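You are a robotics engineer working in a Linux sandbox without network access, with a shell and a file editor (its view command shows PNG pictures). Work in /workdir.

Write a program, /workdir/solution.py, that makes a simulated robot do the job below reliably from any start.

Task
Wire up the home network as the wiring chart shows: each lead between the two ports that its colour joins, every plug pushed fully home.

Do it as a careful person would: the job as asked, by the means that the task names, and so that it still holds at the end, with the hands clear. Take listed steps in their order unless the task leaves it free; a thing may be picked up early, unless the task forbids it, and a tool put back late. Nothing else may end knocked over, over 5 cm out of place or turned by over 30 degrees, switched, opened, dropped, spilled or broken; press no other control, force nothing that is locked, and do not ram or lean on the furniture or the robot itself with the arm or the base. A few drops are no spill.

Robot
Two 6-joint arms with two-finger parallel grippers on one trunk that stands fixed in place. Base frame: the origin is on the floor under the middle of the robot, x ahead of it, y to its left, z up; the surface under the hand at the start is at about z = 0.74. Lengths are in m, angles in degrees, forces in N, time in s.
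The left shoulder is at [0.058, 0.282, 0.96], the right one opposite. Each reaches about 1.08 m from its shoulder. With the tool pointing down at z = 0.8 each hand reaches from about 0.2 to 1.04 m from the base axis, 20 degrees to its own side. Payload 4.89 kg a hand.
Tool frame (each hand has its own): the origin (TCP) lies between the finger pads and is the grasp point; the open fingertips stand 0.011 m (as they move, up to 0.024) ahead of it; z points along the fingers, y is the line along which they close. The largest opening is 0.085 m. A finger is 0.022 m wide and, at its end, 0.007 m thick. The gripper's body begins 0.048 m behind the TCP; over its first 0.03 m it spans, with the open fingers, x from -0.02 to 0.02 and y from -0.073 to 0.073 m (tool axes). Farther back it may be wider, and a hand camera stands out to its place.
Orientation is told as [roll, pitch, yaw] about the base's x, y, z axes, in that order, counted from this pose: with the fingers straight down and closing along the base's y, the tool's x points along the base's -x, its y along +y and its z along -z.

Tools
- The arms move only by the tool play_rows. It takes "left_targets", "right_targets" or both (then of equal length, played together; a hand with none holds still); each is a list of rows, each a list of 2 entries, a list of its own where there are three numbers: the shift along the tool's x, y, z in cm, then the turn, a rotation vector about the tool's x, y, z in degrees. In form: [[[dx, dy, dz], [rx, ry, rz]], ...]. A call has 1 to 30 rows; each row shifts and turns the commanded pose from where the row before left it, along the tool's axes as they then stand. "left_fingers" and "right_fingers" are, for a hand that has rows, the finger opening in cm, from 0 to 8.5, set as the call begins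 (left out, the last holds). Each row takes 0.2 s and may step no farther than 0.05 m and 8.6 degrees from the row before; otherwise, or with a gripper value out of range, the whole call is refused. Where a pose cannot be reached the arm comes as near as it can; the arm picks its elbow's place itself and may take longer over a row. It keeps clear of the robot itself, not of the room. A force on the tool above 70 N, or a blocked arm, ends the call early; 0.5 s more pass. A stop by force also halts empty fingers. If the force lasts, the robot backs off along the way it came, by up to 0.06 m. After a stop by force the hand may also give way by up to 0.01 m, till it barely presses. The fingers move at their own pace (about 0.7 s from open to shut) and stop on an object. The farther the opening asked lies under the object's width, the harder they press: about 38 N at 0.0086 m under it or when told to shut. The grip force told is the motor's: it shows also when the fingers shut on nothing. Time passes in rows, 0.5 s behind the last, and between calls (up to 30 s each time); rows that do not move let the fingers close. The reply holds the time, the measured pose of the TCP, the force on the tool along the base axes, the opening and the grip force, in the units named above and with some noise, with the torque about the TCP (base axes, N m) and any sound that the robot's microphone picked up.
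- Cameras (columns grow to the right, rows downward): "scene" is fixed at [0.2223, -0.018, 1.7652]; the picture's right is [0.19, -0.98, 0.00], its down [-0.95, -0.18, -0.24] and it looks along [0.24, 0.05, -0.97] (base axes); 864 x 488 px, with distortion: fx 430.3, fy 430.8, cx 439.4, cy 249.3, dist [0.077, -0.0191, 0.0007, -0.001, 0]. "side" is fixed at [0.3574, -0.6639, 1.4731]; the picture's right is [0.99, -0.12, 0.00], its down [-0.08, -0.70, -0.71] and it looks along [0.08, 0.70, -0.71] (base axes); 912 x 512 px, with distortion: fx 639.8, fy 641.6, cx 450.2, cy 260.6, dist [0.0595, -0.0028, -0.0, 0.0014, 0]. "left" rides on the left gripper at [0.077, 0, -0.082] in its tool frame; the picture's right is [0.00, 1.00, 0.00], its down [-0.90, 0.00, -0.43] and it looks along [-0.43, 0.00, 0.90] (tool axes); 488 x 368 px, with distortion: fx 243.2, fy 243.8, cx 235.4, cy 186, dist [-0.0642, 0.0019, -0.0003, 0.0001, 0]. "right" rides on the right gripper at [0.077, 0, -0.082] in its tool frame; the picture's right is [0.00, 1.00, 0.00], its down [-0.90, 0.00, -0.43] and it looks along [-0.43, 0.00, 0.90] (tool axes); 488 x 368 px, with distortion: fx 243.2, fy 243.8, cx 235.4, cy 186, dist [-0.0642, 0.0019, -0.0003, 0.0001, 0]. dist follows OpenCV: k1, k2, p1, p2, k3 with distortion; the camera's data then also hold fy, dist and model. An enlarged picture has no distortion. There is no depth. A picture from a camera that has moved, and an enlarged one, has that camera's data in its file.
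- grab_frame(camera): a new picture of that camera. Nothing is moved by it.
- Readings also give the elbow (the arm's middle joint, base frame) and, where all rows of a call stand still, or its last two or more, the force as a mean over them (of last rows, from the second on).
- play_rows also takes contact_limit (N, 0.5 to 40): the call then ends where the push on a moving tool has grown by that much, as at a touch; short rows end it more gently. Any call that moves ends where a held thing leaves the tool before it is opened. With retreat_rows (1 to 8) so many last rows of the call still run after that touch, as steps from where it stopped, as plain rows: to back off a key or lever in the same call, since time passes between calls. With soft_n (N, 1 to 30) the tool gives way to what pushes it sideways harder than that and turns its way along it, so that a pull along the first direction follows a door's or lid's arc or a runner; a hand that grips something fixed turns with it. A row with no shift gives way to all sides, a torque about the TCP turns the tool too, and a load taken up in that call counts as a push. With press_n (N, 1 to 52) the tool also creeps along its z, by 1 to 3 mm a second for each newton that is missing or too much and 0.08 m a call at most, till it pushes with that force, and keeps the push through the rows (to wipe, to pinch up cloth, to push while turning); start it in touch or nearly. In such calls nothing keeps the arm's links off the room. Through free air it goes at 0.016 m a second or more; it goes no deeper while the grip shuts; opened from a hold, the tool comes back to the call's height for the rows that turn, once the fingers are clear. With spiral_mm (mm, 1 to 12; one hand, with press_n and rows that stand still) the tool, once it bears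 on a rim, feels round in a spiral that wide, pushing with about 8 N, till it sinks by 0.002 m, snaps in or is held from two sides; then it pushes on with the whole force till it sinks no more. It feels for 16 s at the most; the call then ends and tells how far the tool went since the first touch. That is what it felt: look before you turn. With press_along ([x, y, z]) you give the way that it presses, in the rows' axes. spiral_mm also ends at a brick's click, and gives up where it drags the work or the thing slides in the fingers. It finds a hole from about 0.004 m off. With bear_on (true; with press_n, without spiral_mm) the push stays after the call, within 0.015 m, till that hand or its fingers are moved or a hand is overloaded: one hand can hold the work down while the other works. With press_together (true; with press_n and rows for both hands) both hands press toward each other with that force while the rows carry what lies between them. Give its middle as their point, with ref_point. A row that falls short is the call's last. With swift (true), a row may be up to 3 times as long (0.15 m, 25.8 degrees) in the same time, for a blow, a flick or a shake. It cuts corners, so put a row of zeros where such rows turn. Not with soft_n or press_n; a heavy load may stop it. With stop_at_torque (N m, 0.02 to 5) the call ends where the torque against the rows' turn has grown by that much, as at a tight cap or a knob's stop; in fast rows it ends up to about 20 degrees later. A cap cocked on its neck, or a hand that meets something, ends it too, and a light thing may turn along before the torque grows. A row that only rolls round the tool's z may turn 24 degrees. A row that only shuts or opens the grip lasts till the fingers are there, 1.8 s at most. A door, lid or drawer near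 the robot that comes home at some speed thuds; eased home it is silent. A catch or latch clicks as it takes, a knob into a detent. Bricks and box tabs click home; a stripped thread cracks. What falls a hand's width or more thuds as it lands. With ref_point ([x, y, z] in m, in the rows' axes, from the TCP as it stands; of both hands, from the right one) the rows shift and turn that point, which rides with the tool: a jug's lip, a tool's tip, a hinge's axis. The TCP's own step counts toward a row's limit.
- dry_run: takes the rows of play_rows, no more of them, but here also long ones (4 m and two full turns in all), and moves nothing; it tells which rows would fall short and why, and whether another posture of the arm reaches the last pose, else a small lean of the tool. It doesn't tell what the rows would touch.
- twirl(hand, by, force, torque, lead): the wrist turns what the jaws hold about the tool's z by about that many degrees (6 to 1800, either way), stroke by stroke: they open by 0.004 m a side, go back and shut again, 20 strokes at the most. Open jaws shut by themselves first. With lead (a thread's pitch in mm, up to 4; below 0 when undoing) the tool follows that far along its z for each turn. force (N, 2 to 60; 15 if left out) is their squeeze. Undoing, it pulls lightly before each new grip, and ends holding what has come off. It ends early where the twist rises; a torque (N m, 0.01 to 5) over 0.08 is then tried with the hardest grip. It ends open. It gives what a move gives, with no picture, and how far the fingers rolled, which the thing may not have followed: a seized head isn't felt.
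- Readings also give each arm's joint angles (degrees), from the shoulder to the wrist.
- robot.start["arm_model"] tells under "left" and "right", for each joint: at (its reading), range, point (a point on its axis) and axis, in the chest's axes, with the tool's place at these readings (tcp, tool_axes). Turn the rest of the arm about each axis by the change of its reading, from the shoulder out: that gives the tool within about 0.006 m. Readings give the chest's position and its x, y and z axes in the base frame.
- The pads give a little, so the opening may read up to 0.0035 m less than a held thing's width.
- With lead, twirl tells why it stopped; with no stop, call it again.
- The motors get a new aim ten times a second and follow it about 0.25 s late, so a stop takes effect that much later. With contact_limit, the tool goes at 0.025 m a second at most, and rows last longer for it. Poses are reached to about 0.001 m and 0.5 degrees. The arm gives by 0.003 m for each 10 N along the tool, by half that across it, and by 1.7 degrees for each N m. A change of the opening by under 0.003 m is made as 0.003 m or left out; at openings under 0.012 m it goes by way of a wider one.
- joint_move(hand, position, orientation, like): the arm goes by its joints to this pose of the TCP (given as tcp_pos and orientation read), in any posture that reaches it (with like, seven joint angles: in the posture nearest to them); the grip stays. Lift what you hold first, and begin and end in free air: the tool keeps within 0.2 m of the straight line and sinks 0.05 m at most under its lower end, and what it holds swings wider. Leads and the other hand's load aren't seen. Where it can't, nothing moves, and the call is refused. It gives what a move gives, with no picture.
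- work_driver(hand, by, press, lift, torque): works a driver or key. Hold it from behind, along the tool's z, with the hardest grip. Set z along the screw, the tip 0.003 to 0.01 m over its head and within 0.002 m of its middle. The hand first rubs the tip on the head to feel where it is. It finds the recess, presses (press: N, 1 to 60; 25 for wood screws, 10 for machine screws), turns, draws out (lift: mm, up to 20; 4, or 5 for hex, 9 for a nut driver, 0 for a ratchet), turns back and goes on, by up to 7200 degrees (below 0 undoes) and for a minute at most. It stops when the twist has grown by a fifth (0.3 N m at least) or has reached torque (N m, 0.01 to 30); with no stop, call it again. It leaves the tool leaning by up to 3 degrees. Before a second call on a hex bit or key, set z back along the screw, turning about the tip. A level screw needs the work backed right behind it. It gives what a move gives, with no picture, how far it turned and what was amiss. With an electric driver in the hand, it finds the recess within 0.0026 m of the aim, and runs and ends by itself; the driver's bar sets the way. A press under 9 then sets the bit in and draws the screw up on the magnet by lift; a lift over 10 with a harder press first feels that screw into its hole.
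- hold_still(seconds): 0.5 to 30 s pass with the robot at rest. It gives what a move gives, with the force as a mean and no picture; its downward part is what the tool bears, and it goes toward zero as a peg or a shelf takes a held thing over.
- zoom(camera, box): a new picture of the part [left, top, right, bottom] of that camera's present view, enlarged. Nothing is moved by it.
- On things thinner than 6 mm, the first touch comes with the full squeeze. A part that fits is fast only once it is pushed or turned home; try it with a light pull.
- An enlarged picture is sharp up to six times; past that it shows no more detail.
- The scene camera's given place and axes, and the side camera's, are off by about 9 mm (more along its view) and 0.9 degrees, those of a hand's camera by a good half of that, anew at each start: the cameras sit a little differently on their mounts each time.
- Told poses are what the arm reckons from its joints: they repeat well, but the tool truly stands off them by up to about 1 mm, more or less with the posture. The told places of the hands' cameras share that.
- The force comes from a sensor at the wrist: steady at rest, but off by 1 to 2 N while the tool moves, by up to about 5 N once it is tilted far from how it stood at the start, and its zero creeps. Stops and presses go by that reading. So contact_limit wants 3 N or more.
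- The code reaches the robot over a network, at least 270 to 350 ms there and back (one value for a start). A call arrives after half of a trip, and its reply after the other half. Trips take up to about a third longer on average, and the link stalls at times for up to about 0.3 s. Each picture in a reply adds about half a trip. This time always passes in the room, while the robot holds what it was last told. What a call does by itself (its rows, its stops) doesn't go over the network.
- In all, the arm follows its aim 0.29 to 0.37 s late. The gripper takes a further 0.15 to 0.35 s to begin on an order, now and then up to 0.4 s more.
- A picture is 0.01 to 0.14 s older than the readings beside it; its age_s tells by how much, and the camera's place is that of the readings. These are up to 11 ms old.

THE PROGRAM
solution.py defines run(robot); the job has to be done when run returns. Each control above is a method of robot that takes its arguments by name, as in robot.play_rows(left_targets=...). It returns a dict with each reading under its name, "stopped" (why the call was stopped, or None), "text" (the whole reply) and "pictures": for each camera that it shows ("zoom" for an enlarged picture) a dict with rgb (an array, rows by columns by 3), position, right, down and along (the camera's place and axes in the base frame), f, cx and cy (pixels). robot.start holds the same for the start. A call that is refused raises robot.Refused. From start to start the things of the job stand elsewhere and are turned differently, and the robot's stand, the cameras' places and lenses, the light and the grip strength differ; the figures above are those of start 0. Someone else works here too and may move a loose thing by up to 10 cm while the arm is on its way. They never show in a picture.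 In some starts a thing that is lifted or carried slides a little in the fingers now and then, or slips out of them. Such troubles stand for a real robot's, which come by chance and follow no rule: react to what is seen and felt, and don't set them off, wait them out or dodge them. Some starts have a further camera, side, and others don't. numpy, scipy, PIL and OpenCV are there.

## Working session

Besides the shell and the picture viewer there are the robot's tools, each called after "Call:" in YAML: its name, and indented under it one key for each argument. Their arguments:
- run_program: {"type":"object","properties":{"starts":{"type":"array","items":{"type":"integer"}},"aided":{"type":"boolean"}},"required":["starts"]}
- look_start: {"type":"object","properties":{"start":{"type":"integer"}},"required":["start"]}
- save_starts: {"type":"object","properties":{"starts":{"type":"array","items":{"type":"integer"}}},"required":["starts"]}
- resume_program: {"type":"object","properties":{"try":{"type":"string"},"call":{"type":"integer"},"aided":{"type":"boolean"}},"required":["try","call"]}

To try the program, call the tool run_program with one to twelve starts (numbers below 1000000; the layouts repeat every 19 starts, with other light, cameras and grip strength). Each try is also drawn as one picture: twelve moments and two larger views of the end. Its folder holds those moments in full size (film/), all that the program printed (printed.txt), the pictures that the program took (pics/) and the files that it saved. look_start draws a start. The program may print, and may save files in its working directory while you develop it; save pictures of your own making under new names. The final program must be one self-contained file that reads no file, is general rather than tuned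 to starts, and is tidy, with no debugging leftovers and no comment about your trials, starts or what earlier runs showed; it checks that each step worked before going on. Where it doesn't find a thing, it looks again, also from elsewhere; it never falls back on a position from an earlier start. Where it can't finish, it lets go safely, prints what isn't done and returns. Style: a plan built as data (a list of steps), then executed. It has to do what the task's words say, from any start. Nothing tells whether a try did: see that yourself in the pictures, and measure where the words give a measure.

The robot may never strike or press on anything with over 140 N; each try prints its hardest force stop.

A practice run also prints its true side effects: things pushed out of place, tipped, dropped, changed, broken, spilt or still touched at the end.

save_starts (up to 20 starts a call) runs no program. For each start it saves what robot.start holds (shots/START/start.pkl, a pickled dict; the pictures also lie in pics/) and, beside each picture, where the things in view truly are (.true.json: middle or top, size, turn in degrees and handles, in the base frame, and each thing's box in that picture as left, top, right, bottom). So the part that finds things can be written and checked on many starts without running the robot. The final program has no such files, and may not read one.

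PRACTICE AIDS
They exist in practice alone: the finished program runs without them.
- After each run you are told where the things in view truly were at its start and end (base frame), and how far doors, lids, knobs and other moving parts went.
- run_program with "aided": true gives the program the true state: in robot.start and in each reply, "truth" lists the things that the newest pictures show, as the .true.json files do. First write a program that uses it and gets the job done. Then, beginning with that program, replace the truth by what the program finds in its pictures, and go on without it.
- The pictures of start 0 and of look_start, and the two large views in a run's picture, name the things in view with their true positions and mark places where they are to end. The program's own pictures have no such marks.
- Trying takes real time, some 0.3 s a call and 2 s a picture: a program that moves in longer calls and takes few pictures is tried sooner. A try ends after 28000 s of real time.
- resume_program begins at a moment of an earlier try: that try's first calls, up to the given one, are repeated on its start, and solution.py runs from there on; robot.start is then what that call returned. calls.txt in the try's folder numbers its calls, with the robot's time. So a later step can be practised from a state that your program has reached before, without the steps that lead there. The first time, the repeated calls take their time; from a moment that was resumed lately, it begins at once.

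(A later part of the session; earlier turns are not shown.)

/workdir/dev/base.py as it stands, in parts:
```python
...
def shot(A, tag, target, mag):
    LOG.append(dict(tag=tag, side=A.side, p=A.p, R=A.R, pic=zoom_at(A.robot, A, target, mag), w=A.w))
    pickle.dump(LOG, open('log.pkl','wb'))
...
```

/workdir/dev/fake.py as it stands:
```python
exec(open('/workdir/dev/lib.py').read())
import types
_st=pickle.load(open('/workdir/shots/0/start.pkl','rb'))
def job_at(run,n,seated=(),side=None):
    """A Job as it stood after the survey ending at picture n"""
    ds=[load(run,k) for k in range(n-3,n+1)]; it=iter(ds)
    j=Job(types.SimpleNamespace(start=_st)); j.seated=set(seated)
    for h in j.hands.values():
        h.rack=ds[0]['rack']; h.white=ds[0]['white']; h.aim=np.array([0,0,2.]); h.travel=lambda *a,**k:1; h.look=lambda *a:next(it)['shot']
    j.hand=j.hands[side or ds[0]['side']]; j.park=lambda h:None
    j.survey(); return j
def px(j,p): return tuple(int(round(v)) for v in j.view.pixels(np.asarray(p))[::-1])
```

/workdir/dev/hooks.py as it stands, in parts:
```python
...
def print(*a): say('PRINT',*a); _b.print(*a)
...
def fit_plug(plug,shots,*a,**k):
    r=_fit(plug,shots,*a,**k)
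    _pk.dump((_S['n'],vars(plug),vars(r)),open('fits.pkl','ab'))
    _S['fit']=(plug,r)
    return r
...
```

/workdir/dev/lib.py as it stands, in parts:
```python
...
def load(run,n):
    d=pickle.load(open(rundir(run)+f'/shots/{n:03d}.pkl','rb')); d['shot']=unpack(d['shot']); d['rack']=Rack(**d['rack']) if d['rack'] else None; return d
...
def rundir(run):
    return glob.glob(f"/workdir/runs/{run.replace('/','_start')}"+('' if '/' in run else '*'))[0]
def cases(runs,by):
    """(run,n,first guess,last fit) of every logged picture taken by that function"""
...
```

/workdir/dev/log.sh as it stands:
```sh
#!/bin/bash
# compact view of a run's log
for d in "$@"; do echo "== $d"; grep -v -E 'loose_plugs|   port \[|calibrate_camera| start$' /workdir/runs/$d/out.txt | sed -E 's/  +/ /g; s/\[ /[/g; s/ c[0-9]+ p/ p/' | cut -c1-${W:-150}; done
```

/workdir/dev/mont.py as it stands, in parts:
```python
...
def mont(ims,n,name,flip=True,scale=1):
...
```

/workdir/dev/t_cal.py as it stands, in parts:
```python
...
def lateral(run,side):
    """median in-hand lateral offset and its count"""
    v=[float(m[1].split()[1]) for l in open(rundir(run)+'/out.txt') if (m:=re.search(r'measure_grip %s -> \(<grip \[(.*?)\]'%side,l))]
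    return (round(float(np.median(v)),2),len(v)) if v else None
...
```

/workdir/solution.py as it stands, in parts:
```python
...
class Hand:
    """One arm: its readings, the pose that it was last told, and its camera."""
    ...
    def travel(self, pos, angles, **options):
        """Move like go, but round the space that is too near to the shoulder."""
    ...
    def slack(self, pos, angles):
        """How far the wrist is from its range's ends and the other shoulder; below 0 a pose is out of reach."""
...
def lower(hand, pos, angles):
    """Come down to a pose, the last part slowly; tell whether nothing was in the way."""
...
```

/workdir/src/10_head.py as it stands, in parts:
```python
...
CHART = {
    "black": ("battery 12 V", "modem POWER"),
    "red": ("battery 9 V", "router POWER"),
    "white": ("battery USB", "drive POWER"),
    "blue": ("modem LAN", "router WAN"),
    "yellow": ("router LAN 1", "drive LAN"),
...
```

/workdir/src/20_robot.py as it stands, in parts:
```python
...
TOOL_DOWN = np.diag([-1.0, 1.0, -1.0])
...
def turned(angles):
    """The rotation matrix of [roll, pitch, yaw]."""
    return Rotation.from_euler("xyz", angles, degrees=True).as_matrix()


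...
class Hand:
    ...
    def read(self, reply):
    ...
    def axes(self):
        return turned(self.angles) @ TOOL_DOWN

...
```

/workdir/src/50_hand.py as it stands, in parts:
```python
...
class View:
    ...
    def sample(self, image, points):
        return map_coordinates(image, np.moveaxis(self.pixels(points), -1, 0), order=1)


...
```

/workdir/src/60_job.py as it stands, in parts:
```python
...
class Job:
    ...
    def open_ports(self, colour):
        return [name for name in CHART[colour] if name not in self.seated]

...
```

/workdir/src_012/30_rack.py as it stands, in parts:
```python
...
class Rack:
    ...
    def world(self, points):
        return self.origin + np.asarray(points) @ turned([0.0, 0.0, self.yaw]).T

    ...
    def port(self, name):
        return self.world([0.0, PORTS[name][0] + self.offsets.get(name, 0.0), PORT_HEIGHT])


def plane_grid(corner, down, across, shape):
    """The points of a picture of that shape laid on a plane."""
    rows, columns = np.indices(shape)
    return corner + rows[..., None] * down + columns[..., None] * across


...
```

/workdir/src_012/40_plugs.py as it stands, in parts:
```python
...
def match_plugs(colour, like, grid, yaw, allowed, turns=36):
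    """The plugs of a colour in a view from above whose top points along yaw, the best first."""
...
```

```bash
cd /workdir; cat dev/t_cal.py; for s in 3 5 6 8 10 11 12 13 14 15 16 17; do python - $s <<'E'
import re,sys,numpy as np
s=sys.argv[1]; out={'left':[],'right':[]}; P={'left':[],'right':[]}; side=None; push={'left':[],'right':[]}
for l in open(f'/workdir/runs/014_start{s}/out.txt'):
    m=re.search(r'measure_grip (\w+) -> \(<grip \[\s*(\S+)\s+(\S+)\s+(\S+)\s*\].* s(\d\.\d\d) moved',l)
    if m: side=m[1]; out[side].append(f"{float(m[3]):.1f}({m[5][2:]})")
    m=re.search(r'measure_grip (\w+) -> \(None',l)
    if m: side=m[1]; out[side].append('None')
    m=re.search(r'  port \[\s*(\S+)\s+(\S+)\s+(\S+)\s*\]',l)
    if m: P[side].append(f"{float(m[2]):.1f}")
for k in out: print(s,k,'inhand',' '.join(out[k]),'| port',' '.join(P[k]))
E
done
```

```text
exec(open('/workdir/dev/lib.py').read())
import re
def calshots(run,side):
    k=3 if side=='right' else 12
    ds=[load(run,n) for n in range(k,k+8)]
    return [d['shot'] for d in ds],ds[0]['rack']
def lateral(run,side):
    """median in-hand lateral offset and its count"""
    v=[float(m[1].split()[1]) for l in open(rundir(run)+'/out.txt') if (m:=re.search(r'measure_grip %s -> \(<grip \[(.*?)\]'%side,l))]
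    return (round(float(np.median(v)),2),len(v)) if v else None
if __name__=='__main__':
  for run in sys.argv[1:]:
    for side in ('right','left'):
        shots,rack=calshots(run,side); m,r,n=calibrate(shots,rack)
        print(run,side[0],'n',n,'mount',(m[:3]*1000).round(1),np.degrees(m[3:]).round(2),'rack',((r.origin*1000-[8,10,740]+25)%50-25).round(1),round(r.yaw,2),'coarse',((rack.origin-r.origin)*1000).round(),round(rack.yaw),'off',round(max(abs(v) for v in r.offsets.values())*1000,1),'inhand',lateral(run,side))
3 left inhand 0.3(76) 0.1(79) 0.5(85) 0.5(81) 0.4(50) 0.1(63) 0.5(75) 0.3(49) 0.4(54) | port 0.2 0.1 0.1 0.1 0.3 0.3 0.2 0.4 0.2
3 right inhand 0.1(38) | port 0.0
5 left inhand -0.2(90) -0.3(69) -0.2(51) -0.4(76) -0.6(82) -0.1(67) -0.0(62) -0.3(85) 0.1(78) | port 0.1 -0.1 -0.0 0.2 0.2 0.1 0.0 0.3 0.3
5 right inhand 0.2(93) | port 
6 left inhand 0.7(62) 0.4(53) 0.3(79) 0.4(49) 0.5(56) 0.3(66) 0.5(57) | port -0.2 -0.4 -0.2 -0.0 0.2 -0.1 0.0
6 right inhand -0.5(71) -0.1(71) -0.5(59) | port 0.2 -0.3
8 left inhand 1.3(69) 1.4(58) 1.5(55) 1.4(64) 1.4(83) 1.2(44) 1.3(49) 1.2(47) 1.1(46) | port 1.2 0.8 0.5 0.3 0.6 0.4 0.5 0.2 0.1
8 right inhand  | port 
10 left inhand -0.8(80) -0.9(79) -0.6(55) -0.4(52) -0.5(83) -0.7(88) -0.6(65) | port -0.0 1.4 0.0 0.2 0.1 -0.0 -0.2
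10 right inhand -0.2(88) -0.4(53) -0.6(69) | port 0.5 0.6 0.2
11 left inhand -0.9(35) -0.6(43) -0.9(64) -1.1(75) -1.0(66) | port 0.0 -0.0 0.0 -0.2 -0.0
11 right inhand 1.6(78) 1.1(45) 1.2(75) 1.5(77) 1.2(57) | port 0.9 0.5 0.2 0.3 0.4
12 left inhand -0.6(75) -0.6(83) -0.6(80) -0.6(52) -0.5(49) -0.2(55) | port 0.5 -0.4 -0.3 -0.1 0.1 0.4
12 right inhand -1.3(44) -1.4(43) -1.4(61) | port 
13 left inhand -0.1(76) -0.2(84) 0.1(64) -0.1(40) | port -0.1 -0.3 0.1 -0.1
13 right inhand 1.0(63) 0.7(46) 0.9(79) 1.2(66) | port 0.5 -0.0 0.4 0.4
14 left inhand -1.1(83) -1.0(51) -0.7(53) -0.6(65) | port -0.3 0.2 -0.8 -0.1
14 right inhand 0.2(69) 0.4(73) 0.2(70) 0.6(69) 0.5(56) -0.0(59) | port -0.5 -1.9 -0.5 -0.2 -0.3 -0.3
15 left inhand -1.4(43) -1.3(45) -1.5(60) -1.3(65) -1.3(75) -1.0(37) -1.3(56) | port -0.7 -0.2 -0.7 -1.0 -0.9 -0.3 -0.1
15 right inhand -0.6(75) -0.4(71) -0.1(68) | port -0.4 -0.3 -0.7
16 left inhand None None None None None None -2.3(39) -2.3(41) None None None None -0.4(35) None | port -0.3
16 right inhand 0.3(67) 0.7(79) | port -0.6 0.4
17 left inhand 0.8(69) 0.9(70) 1.4(70) 1.0(72) 0.8(46) 1.0(62) | port 1.2 0.9 1.4 0.8 1.4 0.4
17 right inhand -0.0(69) 0.5(66) 0.2(76) 0.5(63) | port 0.1 0.3 0.2
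```

```bash
cd /workdir; cat > dev/t_fing.py <<'E'
exec(open('/workdir/dev/lib.py').read())
exec(open('/workdir/dev/t_cal.py').read().split("if __name__")[0].split('\n',1)[1])
def finger_mid(shot,pos,axes,dbg=None):
    cell=0.0002
    grid=pos+plane_grid(np.array([0.011,-0.032,0.004]),np.array([0,0,cell]),np.array([0,cell,0]),(80,321))@axes.T
    rgb,seen=shot.sample(grid)
    if dbg is not None: dbg.append(rgb.astype('u1'))
    slope=np.clip(cv2.Sobel(cv2.GaussianBlur(np.log(rgb.mean(-1)+3),(0,0),1.5),cv2.CV_32F,1,0)/8,-0.06,0.06)*seen
    sc=cv2.matchTemplate(np.pad(slope,((0,0),(80,80))),-slope[:,::-1],cv2.TM_CCORR_NORMED)[0]
    i=int(np.argmax(sc)); a,b,c=sc[i-1:i+2]
    return (i-80+0.5*(a-c)/(a-2*b+c))*cell/2,b,seen.mean()
dbg=[]
for s in (3,5,6,8,10,11,12,13,14,15,16,17):
    run=f'014/{s}'; res={'left':[],'right':[]}
    for f in sorted(glob.glob(rundir(run)+'/shots/*.pkl')):
        d=load(run,int(f[-7:-4]))
        if d['by'] in('examine','plug_in_port','tug') and len(res[d['side']])<7:
            try: o,sc,seen=finger_mid(d['shot'],d['pos'],turned(d['angles'])@TOOL_DOWN,dbg if not res[d['side']] else None)
            except Exception: continue
            if seen>0.3: res[d['side']].append(f"{o*1000:.2f}({sc:.2f})")
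    for k in res: print(s,k,lateral(run,k),' '.join(res[k]))
mont(dbg[:24],4,'/workdir/view/show.png',False,1.2)
E
python dev/t_fing.py
```

```text
3 left (0.36, 9) -0.04(0.72) 0.03(0.91) 0.94(0.40) 0.27(0.73) -0.02(0.93) 0.53(0.30) 1.23(0.53)
3 right (0.13, 1) -0.39(0.64) 2.49(0.17) -0.43(0.66) -0.43(0.65) -0.65(0.65) -0.50(0.75) 1.21(0.37)
5 left (-0.18, 9) -0.80(0.54) -0.56(0.59) -0.95(0.56) 0.43(0.90) 0.69(0.89) -1.02(0.71) -1.12(0.62)
5 right (0.2, 1) 1.26(0.67) 0.71(0.60)
6 left (0.42, 7) 0.43(0.81) 0.19(0.82) -0.39(0.76) -0.06(0.81) 0.13(0.76) -0.10(0.63) 0.37(0.46)
6 right (-0.46, 3) -0.52(0.70) -0.79(0.74) -0.16(0.63) -0.06(0.58) -0.47(0.63) -0.10(0.52) -0.26(0.76)
8 left (1.34, 9) 0.92(0.91) 1.00(0.65) 1.25(0.90) 1.33(0.90) 0.52(0.79) 0.78(0.62) 0.83(0.57)
8 right None 
10 left (-0.55, 7) -1.14(0.69) -0.71(0.51) -0.38(0.88) -0.21(0.71) -0.23(0.78) -0.49(0.73) -0.47(0.64)
10 right (-0.41, 3) -3.52(0.31) 0.28(0.74) -0.63(0.57) -0.85(0.71) 0.69(0.39) -0.64(0.70)
11 left (-0.95, 5) -0.02(0.59) -0.58(0.78) -1.24(0.48) -1.13(0.47) -0.83(0.41) -0.97(0.31) -0.98(0.37)
11 right (1.25, 5) 7.91(0.02) 0.75(0.47) 0.50(0.60) 0.63(0.64) 7.30(0.02) 0.62(0.71) 7.11(0.03)
12 left (-0.57, 6) 0.11(0.24) -0.33(0.79) -0.72(0.19) -0.21(0.17) -0.39(0.40) 0.69(0.19) -0.28(0.79)
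12 right (-1.38, 3) -1.49(0.63) -2.15(0.79) -2.70(0.67) -2.80(0.71) -2.56(0.52)
13 left (-0.08, 4) 1.20(0.47) 0.67(0.98) 0.90(0.52) 0.97(0.97) 0.76(0.58) 0.45(0.96) 0.78(0.86)
13 right (0.93, 4) 1.85(0.71) -6.56(0.07) 1.40(0.69) 1.53(0.68) -7.02(0.07) 1.01(0.72) 1.44(0.69)
14 left (-0.81, 4) 0.43(0.73) 0.72(0.75) -6.81(0.27) -0.52(0.68) -1.07(0.06) -0.14(0.88) -0.00(0.55)
14 right (0.29, 6) -0.35(0.66) 0.20(0.69) 7.53(0.53) -0.26(0.68) 0.54(0.65) 1.10(0.05) -0.89(0.24)
15 left (-1.34, 7) -1.36(0.61) -0.59(0.53) -1.70(0.92) 0.14(0.31) -0.63(0.76) -0.81(0.96) -1.01(0.70)
15 right (-0.38, 3) 4.82(0.03) -0.07(0.56) -0.26(0.68) -0.63(0.79) -0.76(0.48) -0.99(0.78) 3.48(0.38)
16 left (-2.27, 3) -2.94(0.78) -2.61(0.91) -3.03(0.90) -2.89(0.69) -2.42(0.91) -2.86(0.88) -3.01(0.73)
16 right (0.47, 2) 0.42(0.22) -0.07(0.49) 0.50(0.32) 0.55(0.56) 0.67(0.76) -0.90(0.03) 0.64(0.69)
17 left (0.92, 6) 0.99(0.46) 0.75(0.86) 1.42(0.25) 0.69(0.48) 0.45(0.82) 0.90(0.43) 0.72(0.85)
17 right (0.32, 4) 1.00(0.54) 0.98(0.80) 0.61(0.48) -5.91(0.01) 1.11(0.95) 1.15(0.29) 1.00(0.35)
```

```bash
cd /workdir; cat > dev/t_inhand.py <<'E'
exec(open('/workdir/dev/lib.py').read())
for run,n,d,f in cases(sys.argv[1:],'measure_grip'):
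    known=f[0][0]; R=turned(d['angles']); out=[]
    for lee in ([0.003,0.0007,0.0008,1,3,1],[0.003,0.0018,0.0008,1,3,1]):
        p=fit_plug(known,[d['shot']],d['white'],lee); out.append(f"{((R.T@(p.pos-d['pos']))*1000).round(1)} p{p.angles[1]-d['angles'][1]:.1f} s{p.score:.2f}")
    print(run,n,known.colour,*out,sep=' | ')
E
time python dev/t_inhand.py 014/16 014/15 014/11 | cut -c1-130
```

```text
014/16 | 32 | blue | [ 13.3  -2.  -19.1] p0.2 s0.18 | [ 13.5  -3.2 -19.3] p0.3 s0.88
014/16 | 43 | blue | [ 12.8  -0.2 -18.8] p-0.2 s0.12 | [ 13.2  -3.3 -19.2] p0.6 s0.84
014/16 | 61 | blue | [ 14.5  -0.  -19.1] p0.6 s0.12 | [ 14.6  -3.1 -19.2] p0.7 s0.64
014/16 | 72 | blue | [ 13.5  -1.1 -20.1] p-0.3 s0.13 | [ 13.7  -3.1 -20.3] p0.2 s0.68
014/16 | 90 | blue | [ 13.3  -0.1 -19.5] p0.1 s0.12 | [ 13.5  -3.1 -19.7] p0.6 s0.68
014/16 | 101 | blue | [ 12.7  -1.8 -20.2] p0.1 s0.15 | [ 13.3  -3.3 -20.8] p1.4 s0.68
014/16 | 119 | blue | [ 13.6  -2.3 -21.7] p-0.6 s0.39 | [ 13.9  -3.  -22. ] p-0.3 s0.68
014/16 | 134 | blue | [ 12.3  -2.3 -19.8] p1.2 s0.41 | [ 12.8  -3.2 -20.3] p1.7 s0.85
014/16 | 174 | yellow | [ 15.1   0.3 -19.7] p-0.1 s0.67 | [ 15.1   0.3 -19.7] p-0.1 s0.67
014/16 | 195 | yellow | [ 13.7   0.7 -18.7] p0.6 s0.79 | [ 13.7   0.7 -18.6] p0.4 s0.79
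014/16 | 204 | black | [ 17.3  -0.8 -19.6] p0.4 s0.08 | [ 17.2  -2.5 -19.4] p-0.1 s0.65
014/16 | 228 | black | [ 15.8  -0.4 -19.3] p0.5 s0.09 | [ 15.7  -2.4 -19.2] p0.3 s0.65
014/16 | 253 | black | [ 12.3  -0.9 -19.9] p0.2 s0.17 | [ 12.3  -2.8 -20.1] p0.6 s0.30
014/16 | 271 | black | [ 14.8  -1.1 -19.4] p0.5 s0.17 | [ 14.8  -3.  -19.5] p0.7 s0.59
014/16 | 282 | black | [ 13.1  -0.4 -25.8] p23.9 s0.35 | [ 13.   -2.4 -25.7] p23.9 s0.46
014/16 | 298 | black | [ 15.2  -0.8 -21.5] p8.3 s0.20 | [ 13.7  -2.6 -21.5] p8.8 s0.35
014/15 | 83 | black | [ 13.6  -1.3 -21.3] p0.4 s0.43 | [ 13.7  -1.6 -21.5] p0.3 s0.60
014/15 | 99 | black | [ 15.4  -1.3 -18. ] p0.6 s0.45 | [ 15.6  -1.5 -18.3] p0.9 s0.64
014/15 | 108 | blue | [ 14.2  -1.5 -19.1] p-0.0 s0.60 | [ 14.3  -2.  -19.1] p-0.5 s0.82
014/15 | 123 | blue | [ 14.1  -1.3 -19.7] p-0.3 s0.65 | [ 14.1  -1.7 -19.7] p-0.7 s0.81
014/15 | 163 | yellow | [ 15.4  -1.3 -20.7] p0.1 s0.75 | [ 15.4  -1.5 -20.7] p0.3 s0.76
014/15 | 172 | yellow | [ 13.1  -0.6 -19.3] p-0.1 s0.75 | [ 13.1  -0.8 -19.3] p-0.2 s0.80
014/15 | 181 | white | [ 15.5  -1.  -18.5] p-0.9 s0.37 | [ 15.4  -1.9 -18.3] p-1.4 s0.63
014/15 | 190 | white | [ 12.3  -0.4 -17.8] p-0.9 s0.71 | [ 12.3  -0.4 -17.8] p-1.0 s0.71
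014/15 | 199 | red | [ 14.8  -0.1 -18.1] p0.0 s0.68 | [ 14.9  -0.1 -18.1] p0.0 s0.68
014/15 | 208 | red | [ 14.3  -1.3 -19.9] p0.2 s0.56 | [ 14.   -1.8 -19.6] p-0.8 s0.60
014/11 | 32 | black | [ 15.1  -0.9 -18.5] p-0.1 s0.35 | [ 15.3  -1.6 -18.8] p0.7 s0.56
014/11 | 47 | black | [ 14.6  -0.6 -18.4] p-0.3 s0.43 | [ 14.8  -1.3 -18.7] p0.3 s0.48
014/11 | 104 | blue | [ 14.1   1.6 -19.4] p0.1 s0.78 | [ 14.2   2.  -19.5] p0.0 s0.93
014/11 | 119 | blue | [ 13.8  -1.  -20.2] p0.2 s0.64 | [ 14.   -1.4 -20.4] p0.5 s0.75
014/11 | 142 | yellow | [ 11.3  -1.1 -21.6] p0.5 s0.75 | [ 11.3  -1.4 -21.6] p0.5 s0.80
014/11 | 172 | yellow | [ 13.9   1.1 -19.3] p-0.2 s0.45 | [ 13.7   1.5 -19. ] p-0.7 s0.61
014/11 | 181 | red | [ 14.3   1.2 -18.6] p-0.6 s0.75 | [ 14.3   1.4 -18.6] p-0.7 s0.78
014/11 | 190 | red | [ 15.3   1.5 -18.8] p-0.5 s0.77 | [ 15.3   1.6 -18.8] p-0.6 s0.77
014/11 | 199 | white | [ 12.8   1.3 -19.2] p-2.9 s0.57 | [ 12.5   1.7 -18.8] p-3.6 s0.68
014/11 | 208 | white | [ 13.9  -1.  -18.2] p-1.3 s0.66 | [ 13.9  -1.2 -18.2] p-1.3 s0.68
real	0m24.906s
user	0m24.271s
sys	0m1.295s
```

```bash
cd /workdir; cat > dev/t_cand.py <<'E'
exec(open('/workdir/dev/fake.py').read())
rows=[]
for s in (3,5,6,10,11,14,15,17,16):
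    run=f'014/{s}'; k=0; ns=[]
    for f in sorted(glob.glob(rundir(run)+'/shots/*.pkl')):
        n=int(f[-7:-4]); d=pickle.load(open(f,'rb'))
        k=k+1 if d['by'] in('<listcomp>','survey') and d['rack'] else 0
        if k and k%4==0: ns.append(n)
    for n in ns[1::3]:
        truth={}
        for m in range(n-3,n+1):
            d=load(run,m); truth.update({t['name']:t for t in d['truth']})
        r=d['rack']
        seated=[nm for c in CHART for nm in CHART[c] if any(t['name'].startswith(c) and np.linalg.norm(np.array(t['centre'])-r.port(nm))<0.02 for t in truth.values())]
        j=job_at(run,n,seated)
        for c in CHART:
            if not j.open_ports(c): continue
            T=[np.array(t['centre']) for t in truth.values() if t['name'].startswith(c) and t['centre'][2]<0.775]
            P=match_plugs(c,j.view.like[c],j.view.grid,r.yaw,j.table)
            for i,p in enumerate(P):
                dist=min([np.linalg.norm((p.middle-t)[:2]) for t in T]+[9])
                fill=j.view.sample(j.view.like[c],p.world([[x,y,0] for x in np.linspace(-0.023,-0.003,9) for y in (-0.004,-0.002,0,0.002,0.004)])).mean()
                rows.append((run,n,c,i,p.score,fill,dist,len(j.open_ports(c))))
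            for t in T:
                if not any(np.linalg.norm((p.middle-t)[:2])<0.012 for p in P): rows.append((run,n,c,-1,0,0,0,0))
pickle.dump(rows,open('/workdir/dev/cand.pkl','wb'))
for c in CHART:
    t=[r for r in rows if r[2]==c and r[6]<0.012]; f=[r for r in rows if r[2]==c and r[6]>=0.012]
    print(c,'true',len(t),'lowest',[(round(r[4],2),round(float(r[5]),2)) for r in sorted(t,key=lambda r:r[4])[:9]])
    print(c,'false',len(f),'highest',[(round(r[4],2),round(float(r[5]),2),round(float(r[6]),3)) for r in sorted(f,key=lambda r:-r[4])[:9]])
print([r[:3] for r in rows if r[3]<0])
E
time python dev/t_cand.py
```

```text
black true 43 lowest [(0, 0.0), (0, 0.0), (0, 0.0), (0.56, 0.61), (0.58, 0.64), (0.59, 0.67), (0.59, 0.69), (0.63, 0.75), (0.64, 0.96)]
black false 270 highest [(0.97, 1.0, 0.039), (0.95, 1.0, 0.032), (0.95, 1.0, 0.038), (0.95, 1.0, 0.04), (0.95, 1.0, 0.041), (0.94, 1.0, 0.039), (0.94, 1.0, 0.041), (0.94, 1.0, 0.041), (0.94, 1.0, 0.04)]
red true 54 lowest [(0.6, 0.57), (0.69, 0.88), (0.74, 0.94), (0.75, 0.91), (0.91, 1.0), (0.91, 1.0), (0.92, 0.99), (0.93, 1.0), (0.93, 1.0)]
red false 256 highest [(1.0, 1.0, 0.041), (1.0, 1.0, 0.038), (1.0, 1.0, 0.038), (1.0, 1.0, 0.038), (1.0, 1.0, 0.038), (1.0, 1.0, 0.038), (1.0, 1.0, 0.039), (0.99, 1.0, 0.04), (0.99, 1.0, 0.039)]
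white true 77 lowest [(0.56, 0.7), (0.57, 0.48), (0.58, 0.48), (0.58, 0.78), (0.58, 0.47), (0.58, 0.72), (0.58, 0.48), (0.59, 0.51), (0.59, 0.74)]
white false 233 highest [(0.98, 1.0, 0.034), (0.98, 1.0, 0.034), (0.98, 1.0, 0.038), (0.98, 1.0, 0.039), (0.98, 1.0, 0.039), (0.97, 1.0, 0.032), (0.97, 1.0, 0.032), (0.97, 1.0, 0.032), (0.95, 1.0, 0.04)]
blue true 29 lowest [(0.5, 0.54), (0.51, 0.56), (0.68, 0.94), (0.75, 0.69), (0.79, 1.0), (0.83, 1.0), (0.83, 1.0), (0.84, 1.0), (0.87, 1.0)]
blue false 281 highest [(1.0, 1.0, 0.039), (1.0, 1.0, 0.211), (0.99, 1.0, 0.04), (0.99, 1.0, 0.04), (0.99, 1.0, 0.038), (0.99, 1.0, 0.04), (0.99, 1.0, 0.04), (0.99, 1.0, 0.038), (0.98, 1.0, 9.0)]
yellow true 38 lowest [(0.48, 0.53), (0.49, 0.55), (0.49, 0.55), (0.53, 0.57), (0.53, 0.58), (0.69, 0.93), (0.82, 1.0), (0.87, 1.0), (0.88, 1.0)]
yellow false 267 highest [(1.0, 1.0, 0.035), (0.99, 1.0, 0.04), (0.99, 1.0, 0.039), (0.99, 1.0, 0.039), (0.98, 1.0, 0.04), (0.98, 1.0, 0.046), (0.98, 1.0, 9.0), (0.98, 1.0, 0.039), (0.97, 1.0, 0.04)]
[('014/15', 48, 'black'), ('014/15', 66, 'black'), ('014/17', 74, 'black')]
real	4m34.524s
user	4m33.681s
sys	0m1.359s
```

```bash
cd /workdir; cat dev/build.sh; cat > dev/exp_park.py <<'E'

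def run(robot):
    L,R=Hand(robot,'left'),Hand(robot,'right')
    first=True
    for park,ang in (((0.38,0.64,1.22),20.0),((0.2,0.8,1.22),45.0),((-0.02,0.82,1.22),80.0)):
        ok=L.travel(np.array(park),[0.,0.,ang]); print('park',park,ok,L.pos,L.angles)
        R.travel(np.array([0.45,0.1,0.95]),[0.,0.,90.]); 
        for yaw in (20.,90.,170.):
          for z in (0.765,0.87):
            for x in (0.20,0.24,0.28,0.32):
                line=''
                for y in (0.22,0.28,0.34,0.40,0.46):
                    F=turned(R.aim_angles)@TOOL_DOWN; G=turned([0,0,yaw])@TOOL_DOWN
                    row=[(100*F.T@(np.array([x,y,z])-R.aim)).tolist(),Rotation.from_matrix(F.T@G).as_rotvec(degrees=True).tolist()]
                    r=robot.dry_run(right_targets=[row]); t=r['text']
                    if first or (x,y,yaw,z)==(0.2,0.4,90.,0.765): print({k:v for k,v in r.items() if k!='pictures'}); first=False
                    line+=' ' +('A' if 'other arm' in t else 'X' if 'short' in t and 'no row' not in t.lower() else '.')+f"{R.slack(np.array([x,y,z]),[0,0,yaw]):+.3f}"
                print(yaw,z,x,line)
        p=robot.grab_frame(camera='scene')
E
dev/build.sh dev/exp_park.py; tail -5 solution.py | cut -c1-80
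```

```text
#!/bin/bash
cd /workdir; cat src/*.py "$@" > solution.py; python -m py_compile solution.py && echo built $(wc -l < solution.py)
built 1401
                    r=robot.dry_run(right_targets=[row]); t=r['text']
                    if first or (x,y,yaw,z)==(0.2,0.4,90.,0.765): print({k:v for
                    line+=' ' +('A' if 'other arm' in t else 'X' if 'short' in t
                print(yaw,z,x,line)
        p=robot.grab_frame(camera='scene')
```

Call:
run_program:
  starts: [17]
  aided: true

```text
start 17: the program ran to its end; ended at 145 s after 369 calls; force stops 0; side effects: none; picture: runs/015_start17/film.png
truly, at the start (base frame, m): black lead middle [0.477, 0.194, 0.744]; black plug middle [0.402, 0.313, 0.746], turned 21.0 degrees; black plug middle [0.44, 0.33, 0.746], turned 26.0 degrees; red lead middle [0.322, -0.034, 0.742]; red plug middle [0.3, -0.174, 0.746], turned 180.0 degrees; red plug middle [0.34, -0.175, 0.746], turned 180.0 degrees; white lead middle [0.252, 0.217, 0.739]; white plug middle [0.299, 0.35, 0.745], turned -28.0 degrees; white plug middle [0.334, 0.332, 0.746], turned -28.0 degrees; blue lead middle [0.561, 0.028, 0.742]; blue plug middle [0.513, -0.107, 0.746], turned 169.0 degrees; blue plug middle [0.552, -0.114, 0.746], turned 169.0 degrees; yellow lead middle [0.5, 0.228, 0.743]; yellow plug middle [0.555, 0.359, 0.746], turned -30.0 degrees; yellow plug middle [0.589, 0.339, 0.746], turned -31.0 degrees; wiring chart middle [0.839, 0.065, 0.948], turned -90.0 degrees
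truly, at the end (base frame, m): black lead middle [0.477, 0.194, 0.744]; black plug middle [0.402, 0.313, 0.746], turned 21.0 degrees; black plug middle [0.44, 0.33, 0.746], turned 26.0 degrees; red lead middle [0.322, -0.034, 0.742]; red plug middle [0.3, -0.174, 0.746], turned 180.0 degrees; red plug middle [0.34, -0.175, 0.746], turned 180.0 degrees; white lead middle [0.252, 0.217, 0.739]; white plug middle [0.299, 0.35, 0.745], turned -28.0 degrees; white plug middle [0.334, 0.332, 0.746], turned -28.0 degrees; blue lead middle [0.561, 0.028, 0.742]; blue plug middle [0.513, -0.107, 0.746], turned 169.0 degrees; blue plug middle [0.552, -0.114, 0.746], turned 169.0 degrees; yellow lead middle [0.5, 0.228, 0.743]; yellow plug middle [0.555, 0.359, 0.746], turned -30.0 degrees; yellow plug middle [0.589, 0.339, 0.746], turned -31.0 degrees; wiring chart middle [0.839, 0.065, 0.948], turned -90.0 degrees
6], 'yaw': 180.0, 'tilt': 90, 'foot_top_z': [0.74, 0.752]}, {'name': 'white lead', 'centre': [0.252, 0.217, 0.739], 'corners': [[0.191, 0.132, 0.728], [0.218, 0.116, 0.733], [0.325, 0.313, 0.746], [0.289, 0.332, 0.745]], 'top_z': 0.746}, {'name': 'white plug', 'centre': [0.299, 0.35, 0.745], 'size': [0.017, 0.01, 0.045], 'yaw': -28.0, 'tilt': 90, 'foot_top_z': [0.74, 0.75]}, {'name': 'white plug', 'centre': [0.334, 0.332, 0.746], 'size': [0.012, 0.012, 0.046], 'yaw': -28.0, 'tilt': 90, 'foot_top_z': [0.74, 0.752]}, {'name': 'blue lead', 'centre': [0.561, 0.028, 0.742], 'corners': [[0.517, -0.085, 0.746], [0.556, -0.092, 0.746], [0.598, 0.129, 0.742], [0.57, 0.136, 0.742]], 'top_z': 0.746}, {'name': 'blue plug', 'centre': [0.513, -0.107, 0.746], 'size': [0.015, 0.013, 0.049], 'yaw': 169.0, 'tilt': 90, 'foot_top_z': [0.74, 0.753]}, {'name': 'blue plug', 'centre': [0.552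, -0.114, 0.746], 'size': [0.015, 0.013, 0.049], 'yaw': 169.0, 'tilt': 90, 'foot_top_z': [0.74, 0.753]}, {'name': 'yellow lead', 'centre': [0.5, 0.228, 0.743], 'corners': [[0.433, 0.151, 0.744], [0.458, 0.132, 0.747], [0.578, 0.32, 0.746], [0.544, 0.34, 0.747]], 'top_z': 0.747}, {'name': 'yellow plug', 'centre': [0.555, 0.359, 0.746], 'size': [0.015, 0.013, 0.049], 'yaw': -30.0, 'tilt': 90, 'foot_top_z': [0.74, 0.753]}, {'name': 'yellow plug', 'centre': [0.589, 0.339, 0.746], 'size': [0.015, 0.013, 0.049], 'yaw': -31.0, 'tilt': 90, 'foot_top_z': [0.74, 0.753]}, {'name': 'wiring chart', 'centre': [0.839, 0.065, 0.948], 'size': [0.42, 0.193, 0.265], 'yaw': -90.0, 'tilt': 0, 'foot_top_z': [0.815, 1.08]}]}
90.0 0.765 0.2  X+0.009 X-0.003 X-0.012 A-0.017 A-0.016
90.0 0.765 0.24  .+0.015 .+0.005 .-0.003 A-0.007 A-0.006
90.0 0.765 0.28  .+0.022 .+0.013 .+0.006 .+0.003 A-0.009
90.0 0.765 0.32  .+0.030 .+0.021 .+0.016 .+0.013 .-0.019
90.0 0.87 0.2  .+0.009 .-0.003 .-0.012 A-0.017 A-0.016
90.0 0.87 0.24  .+0.015 .+0.005 .-0.003 A-0.007 A-0.013
90.0 0.87 0.28  .+0.022 .+0.013 .+0.006 .+0.003 A-0.021
90.0 0.87 0.32  .+0.030 .+0.021 .+0.016 .+0.013 A-0.032
170.0 0.765 0.2  .+0.009 .-0.003 .-0.012 A-0.017 A-0.016
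170.0 0.765 0.24  .+0.015 .+0.005 .-0.003 A-0.007 A-0.006
170.0 0.765 0.28  .+0.022 .+0.013 .+0.006 .+0.003 A-0.009
170.0 0.765 0.32  .+0.030 .+0.021 .+0.016 .+0.013 .-0.019
170.0 0.87 0.2  .+0.009 .-0.003 .-0.012 A-0.017 A-0.016
170.0 0.87 0.24  .+0.015 .+0.005 .-0.003 A-0.007 A-0.013
170.0 0.87 0.28  .+0.022 .+0.013 .+0.006 A+0.003 A-0.021
170.0 0.87 0.32  .+0.030 .+0.021 .+0.016 .+0.013 X-0.032
```

```bash
cd /workdir; cut -c1-330 runs/015_start17/printed.txt | grep -v '^170\|^20.0 0.87'; W=220 dev/log.sh 014_start17 | grep -A1 REACH | head -24;  W=220 dev/log.sh 014_start3 | grep -B1 -A1 REACH | head -12
```

```text
park (0.38, 0.64, 1.22) True [0.3791 0.6395 1.2203] [-0.2  0.1 20.1]
{'stopped': None, 'text': 'right hand would fall short: row 1 (row 1: the arm would meet the other arm; short by 0.02 m and 4.0 degrees; no clear posture reaches the last pose from here; it does with the tool turned by [-5.0, 14.0, 0.0] degrees about the base axes)', 'right hand would fall short': 'row 1 (row 1: the arm would me
20.0 0.765 0.2  A+0.009 A-0.003 A-0.012 A-0.017 A-0.016
20.0 0.765 0.24  .+0.015 A+0.005 A-0.003 A-0.007 A-0.006
20.0 0.765 0.28  .+0.022 .+0.013 A+0.006 A+0.003 A-0.009
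20.0 0.765 0.32  .+0.030 .+0.021 .+0.016 A+0.013 A-0.019
{'stopped': None, 'text': 'right hand would fall short: row 1 (row 1: the arm would meet the other arm; short by 0.173 m and 0.0 degrees; no clear posture reaches the last pose from here)', 'right hand would fall short': 'row 1 (row 1: the arm would meet the other arm; short by 0.173 m and 0.0 degrees; no clear posture reaches t
90.0 0.765 0.2  X+0.009 A-0.003 A-0.012 A-0.017 A-0.016
90.0 0.765 0.24  .+0.015 A+0.005 A-0.003 A-0.007 A-0.006
90.0 0.765 0.28  .+0.022 .+0.013 A+0.006 A+0.003 A-0.009
90.0 0.765 0.32  .+0.030 .+0.021 .+0.016 A+0.013 A-0.019
90.0 0.87 0.2  A+0.009 A-0.003 A-0.012 A-0.017 A-0.016
90.0 0.87 0.24  A+0.015 A+0.005 A-0.003 A-0.007 A-0.013
90.0 0.87 0.28  .+0.022 A+0.013 A+0.006 A+0.003 A-0.021
90.0 0.87 0.32  .+0.030 .+0.021 A+0.016 .+0.013 X-0.032
park (0.2, 0.8, 1.22) True [0.1995 0.8004 1.2204] [-0.3 -0.1 44.8]
20.0 0.765 0.2  .+0.009 .-0.003 A-0.012 A-0.017 A-0.016
20.0 0.765 0.24  .+0.015 .+0.005 A-0.003 A-0.007 A-0.006
20.0 0.765 0.28  .+0.022 .+0.013 A+0.006 A+0.003 A-0.009
20.0 0.765 0.32  .+0.030 .+0.021 .+0.016 A+0.013 A-0.019
{'stopped': None, 'text': 'right hand would fall short: row 1 (row 1: the arm would meet the other arm; short by 0.134 m and 0.0 degrees; no clear posture reaches the last pose from here)', 'right hand would fall short': 'row 1 (row 1: the arm would meet the other arm; short by 0.134 m and 0.0 degrees; no clear posture reaches t
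90.0 0.765 0.2  X+0.009 X-0.003 A-0.012 A-0.017 A-0.016
90.0 0.765 0.24  .+0.015 .+0.005 A-0.003 A-0.007 A-0.006
90.0 0.765 0.28  .+0.022 .+0.013 A+0.006 A+0.003 A-0.009
90.0 0.765 0.32  .+0.030 .+0.021 .+0.016 A+0.013 A-0.019
90.0 0.87 0.2  .+0.009 A-0.003 A-0.012 A-0.017 A-0.016
90.0 0.87 0.24  .+0.015 A+0.005 A-0.003 A-0.007 A-0.013
90.0 0.87 0.28  .+0.022 .+0.013 A+0.006 A+0.003 A-0.021
90.0 0.87 0.32  .+0.030 .+0.021 .+0.016 A+0.013 A-0.032
park (-0.02, 0.82, 1.22) True [-0.0207  0.8197  1.2199] [ 0.  -0.1 79.9]
20.0 0.765 0.2  .+0.009 .-0.003 .-0.012 A-0.017 A-0.016
20.0 0.765 0.24  .+0.015 .+0.005 .-0.003 A-0.007 A-0.006
20.0 0.765 0.28  .+0.022 .+0.013 .+0.006 .+0.003 A-0.009
20.0 0.765 0.32  .+0.030 .+0.021 .+0.016 .+0.013 .-0.019
{'stopped': None, 'text': 'right hand would fall short: row 1 (row 1: the arm would meet the other arm; short by 0.05 m and 0.0 degrees; no clear posture reaches the last pose from here)', 'right hand would fall short': 'row 1 (row 1: the arm would meet the other arm; short by 0.05 m and 0.0 degrees; no clear posture reaches the
90.0 0.765 0.2  X+0.009 X-0.003 X-0.012 A-0.017 A-0.016
90.0 0.765 0.24  .+0.015 .+0.005 .-0.003 A-0.007 A-0.006
90.0 0.765 0.28  .+0.022 .+0.013 .+0.006 .+0.003 A-0.009
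90.0 0.765 0.32  .+0.030 .+0.021 .+0.016 .+0.013 .-0.019
90.0 0.87 0.2  .+0.009 .-0.003 .-0.012 A-0.017 A-0.016
90.0 0.87 0.24  .+0.015 .+0.005 .-0.003 A-0.007 A-0.013
90.0 0.87 0.28  .+0.022 .+0.013 .+0.006 .+0.003 A-0.021
90.0 0.87 0.32  .+0.030 .+0.021 .+0.016 .+0.013 A-0.032
[1043 p141] REACH right hand out of reach, approached as far as the arm can: row 2 (row 2: the arm would meet the other arm; short by 0.02 m and 0.0 degrees)
[1043 p141] stop at [315.4 341.2 870.2] [0.7 -0.2 -0.1] w 0.0269
--
[1047 p142] REACH right hand out of reach, approached as far as the arm can: row 1 (row 1: the arm would meet the other arm; short by 0.021 m and 3.0 degrees)
[1047 p142] stop at [315.7 341.4 870.2] [0.5 -0.4 -0.3] w 0.0269
[1051 p142] REACH right hand out of reach, approached as far as the arm can: row 14 (row 14: the arm would meet the other arm; short by 0.005 m and 0.0 degrees)
[1051 p142] stop at [304.5 346.6 809.5] [1. 0.3 0. ] w 0.0269
--
[1054 p142] REACH right hand out of reach, approached as far as the arm can: row 3 (row 3: the arm would meet the other arm; short by 0.013 m and 0.0 degrees)
[1054 p142] stop at [304.6 346.6 838.6] [0.8 -0.1 -0.8] w 0.0269
[1055 p142] REACH right hand out of reach, approached as far as the arm can: row 1 (row 1: the arm would meet the other arm; short by 0.006 m and 0.0 degrees)
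[1055 p142] stop at [304.3 344.7 838.3] [0.7 0. -0.8] w 0.0269
[1057 p142] REACH right hand out of reach, approached as far as the arm can: row 1 (row 1: the arm would meet the other arm; short by 0.013 m and 0.0 degrees)
[1057 p142] stop at [304.2 344.7 838.3] [0.7 0. -1. ] w 0.0269
[1058 p142] REACH right hand out of reach, approached as far as the arm can: row 1 (row 1: the arm would meet the other arm; short by 0.008 m and 0.0 degrees)
[1058 p142] stop at [304.2 344.7 838.3] [0.5 0.1 -1. ] w 0.0269
[1059 p142] REACH right hand out of reach, approached as far as the arm can: row 1 (row 1: the arm would meet the other arm; short by 0.013 m and 0.0 degrees)
[1059 p142] stop at [304.2 344.7 838.3] [0.7 0. -1. ] w 0.0269
[1060 p142] REACH right hand out of reach, approached as far as the arm can: row 1 (row 1: the arm would meet the other arm; short by 0.008 m and 0.0 degrees)
[1060 p142] stop at [304.2 344.7 838.3] [0.6 -0.2 -1. ] w 0.0269
[1061 p142] REACH right hand out of reach, approached as far as the arm can: row 1 (row 1: the arm would meet the other arm; short by 0.013 m and 0.0 degrees)
[1061 p142] stop at [304.2 344.7 838.3] [0.4 0. -1.2] w 0.0269
[1063 p142] REACH right hand out of reach, approached as far as the arm can: row 1 (row 1: the arm would meet the other arm; short by 0.008 m and 0.0 degrees)
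[1063 p142] stop at [304.2 344.7 838.3] [0.6 0.2 -1. ] w 0.0269
[1002 p140] plug_in_port left blue modem LAN -> <blue lan [544. 284. 785.3] [-0. -0. -0.1] s1.00> gap -0.7
[1030 p145] REACH right hand out of reach, approached as far as the arm can: row 1 (row 1: the arm would meet the other arm; short by 0.018 m and 0.0 degrees)
[1030 p145] stop at [308.1 325.9 881.7] [-0.9 0.2 1. ] w 0.0272
[1030 p146] examine right -> <white usb [271. 301.6 745.1] [0.1 -0. 126. ] s0.94> err [1.2 0.4 0.1] yaw 0.0 tilt 90
[1033 p146] REACH right hand out of reach, approached as far as the arm can: row 1 (row 1: the arm would meet the other arm; short by 0.022 m and 3.0 degrees)
[1033 p146] stop at [306.4 325.3 880.6] [-0.6 0. 0.8] w 0.0272
[1034 p146] REACH right hand out of reach, approached as far as the arm can: row 2 (row 2: the arm would meet the other arm; short by 0.005 m and 0.0 degrees)
[1034 p146] stop at [305.6 324.6 878.7] [-0.8 0.3 0.9] w 0.0272
--
[1036 p146] PRINT connect white, battery USB: the fingers came down on something
[1037 p146] REACH right hand out of reach, approached as far as the arm can: row 1 (row 1: the arm would meet the other arm; short by 0.015 m and 0.0 degrees)
[1037 p146] stop at [305.6 324.5 878.7] [-0.8 -0.1 1. ] w 0.0272
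```

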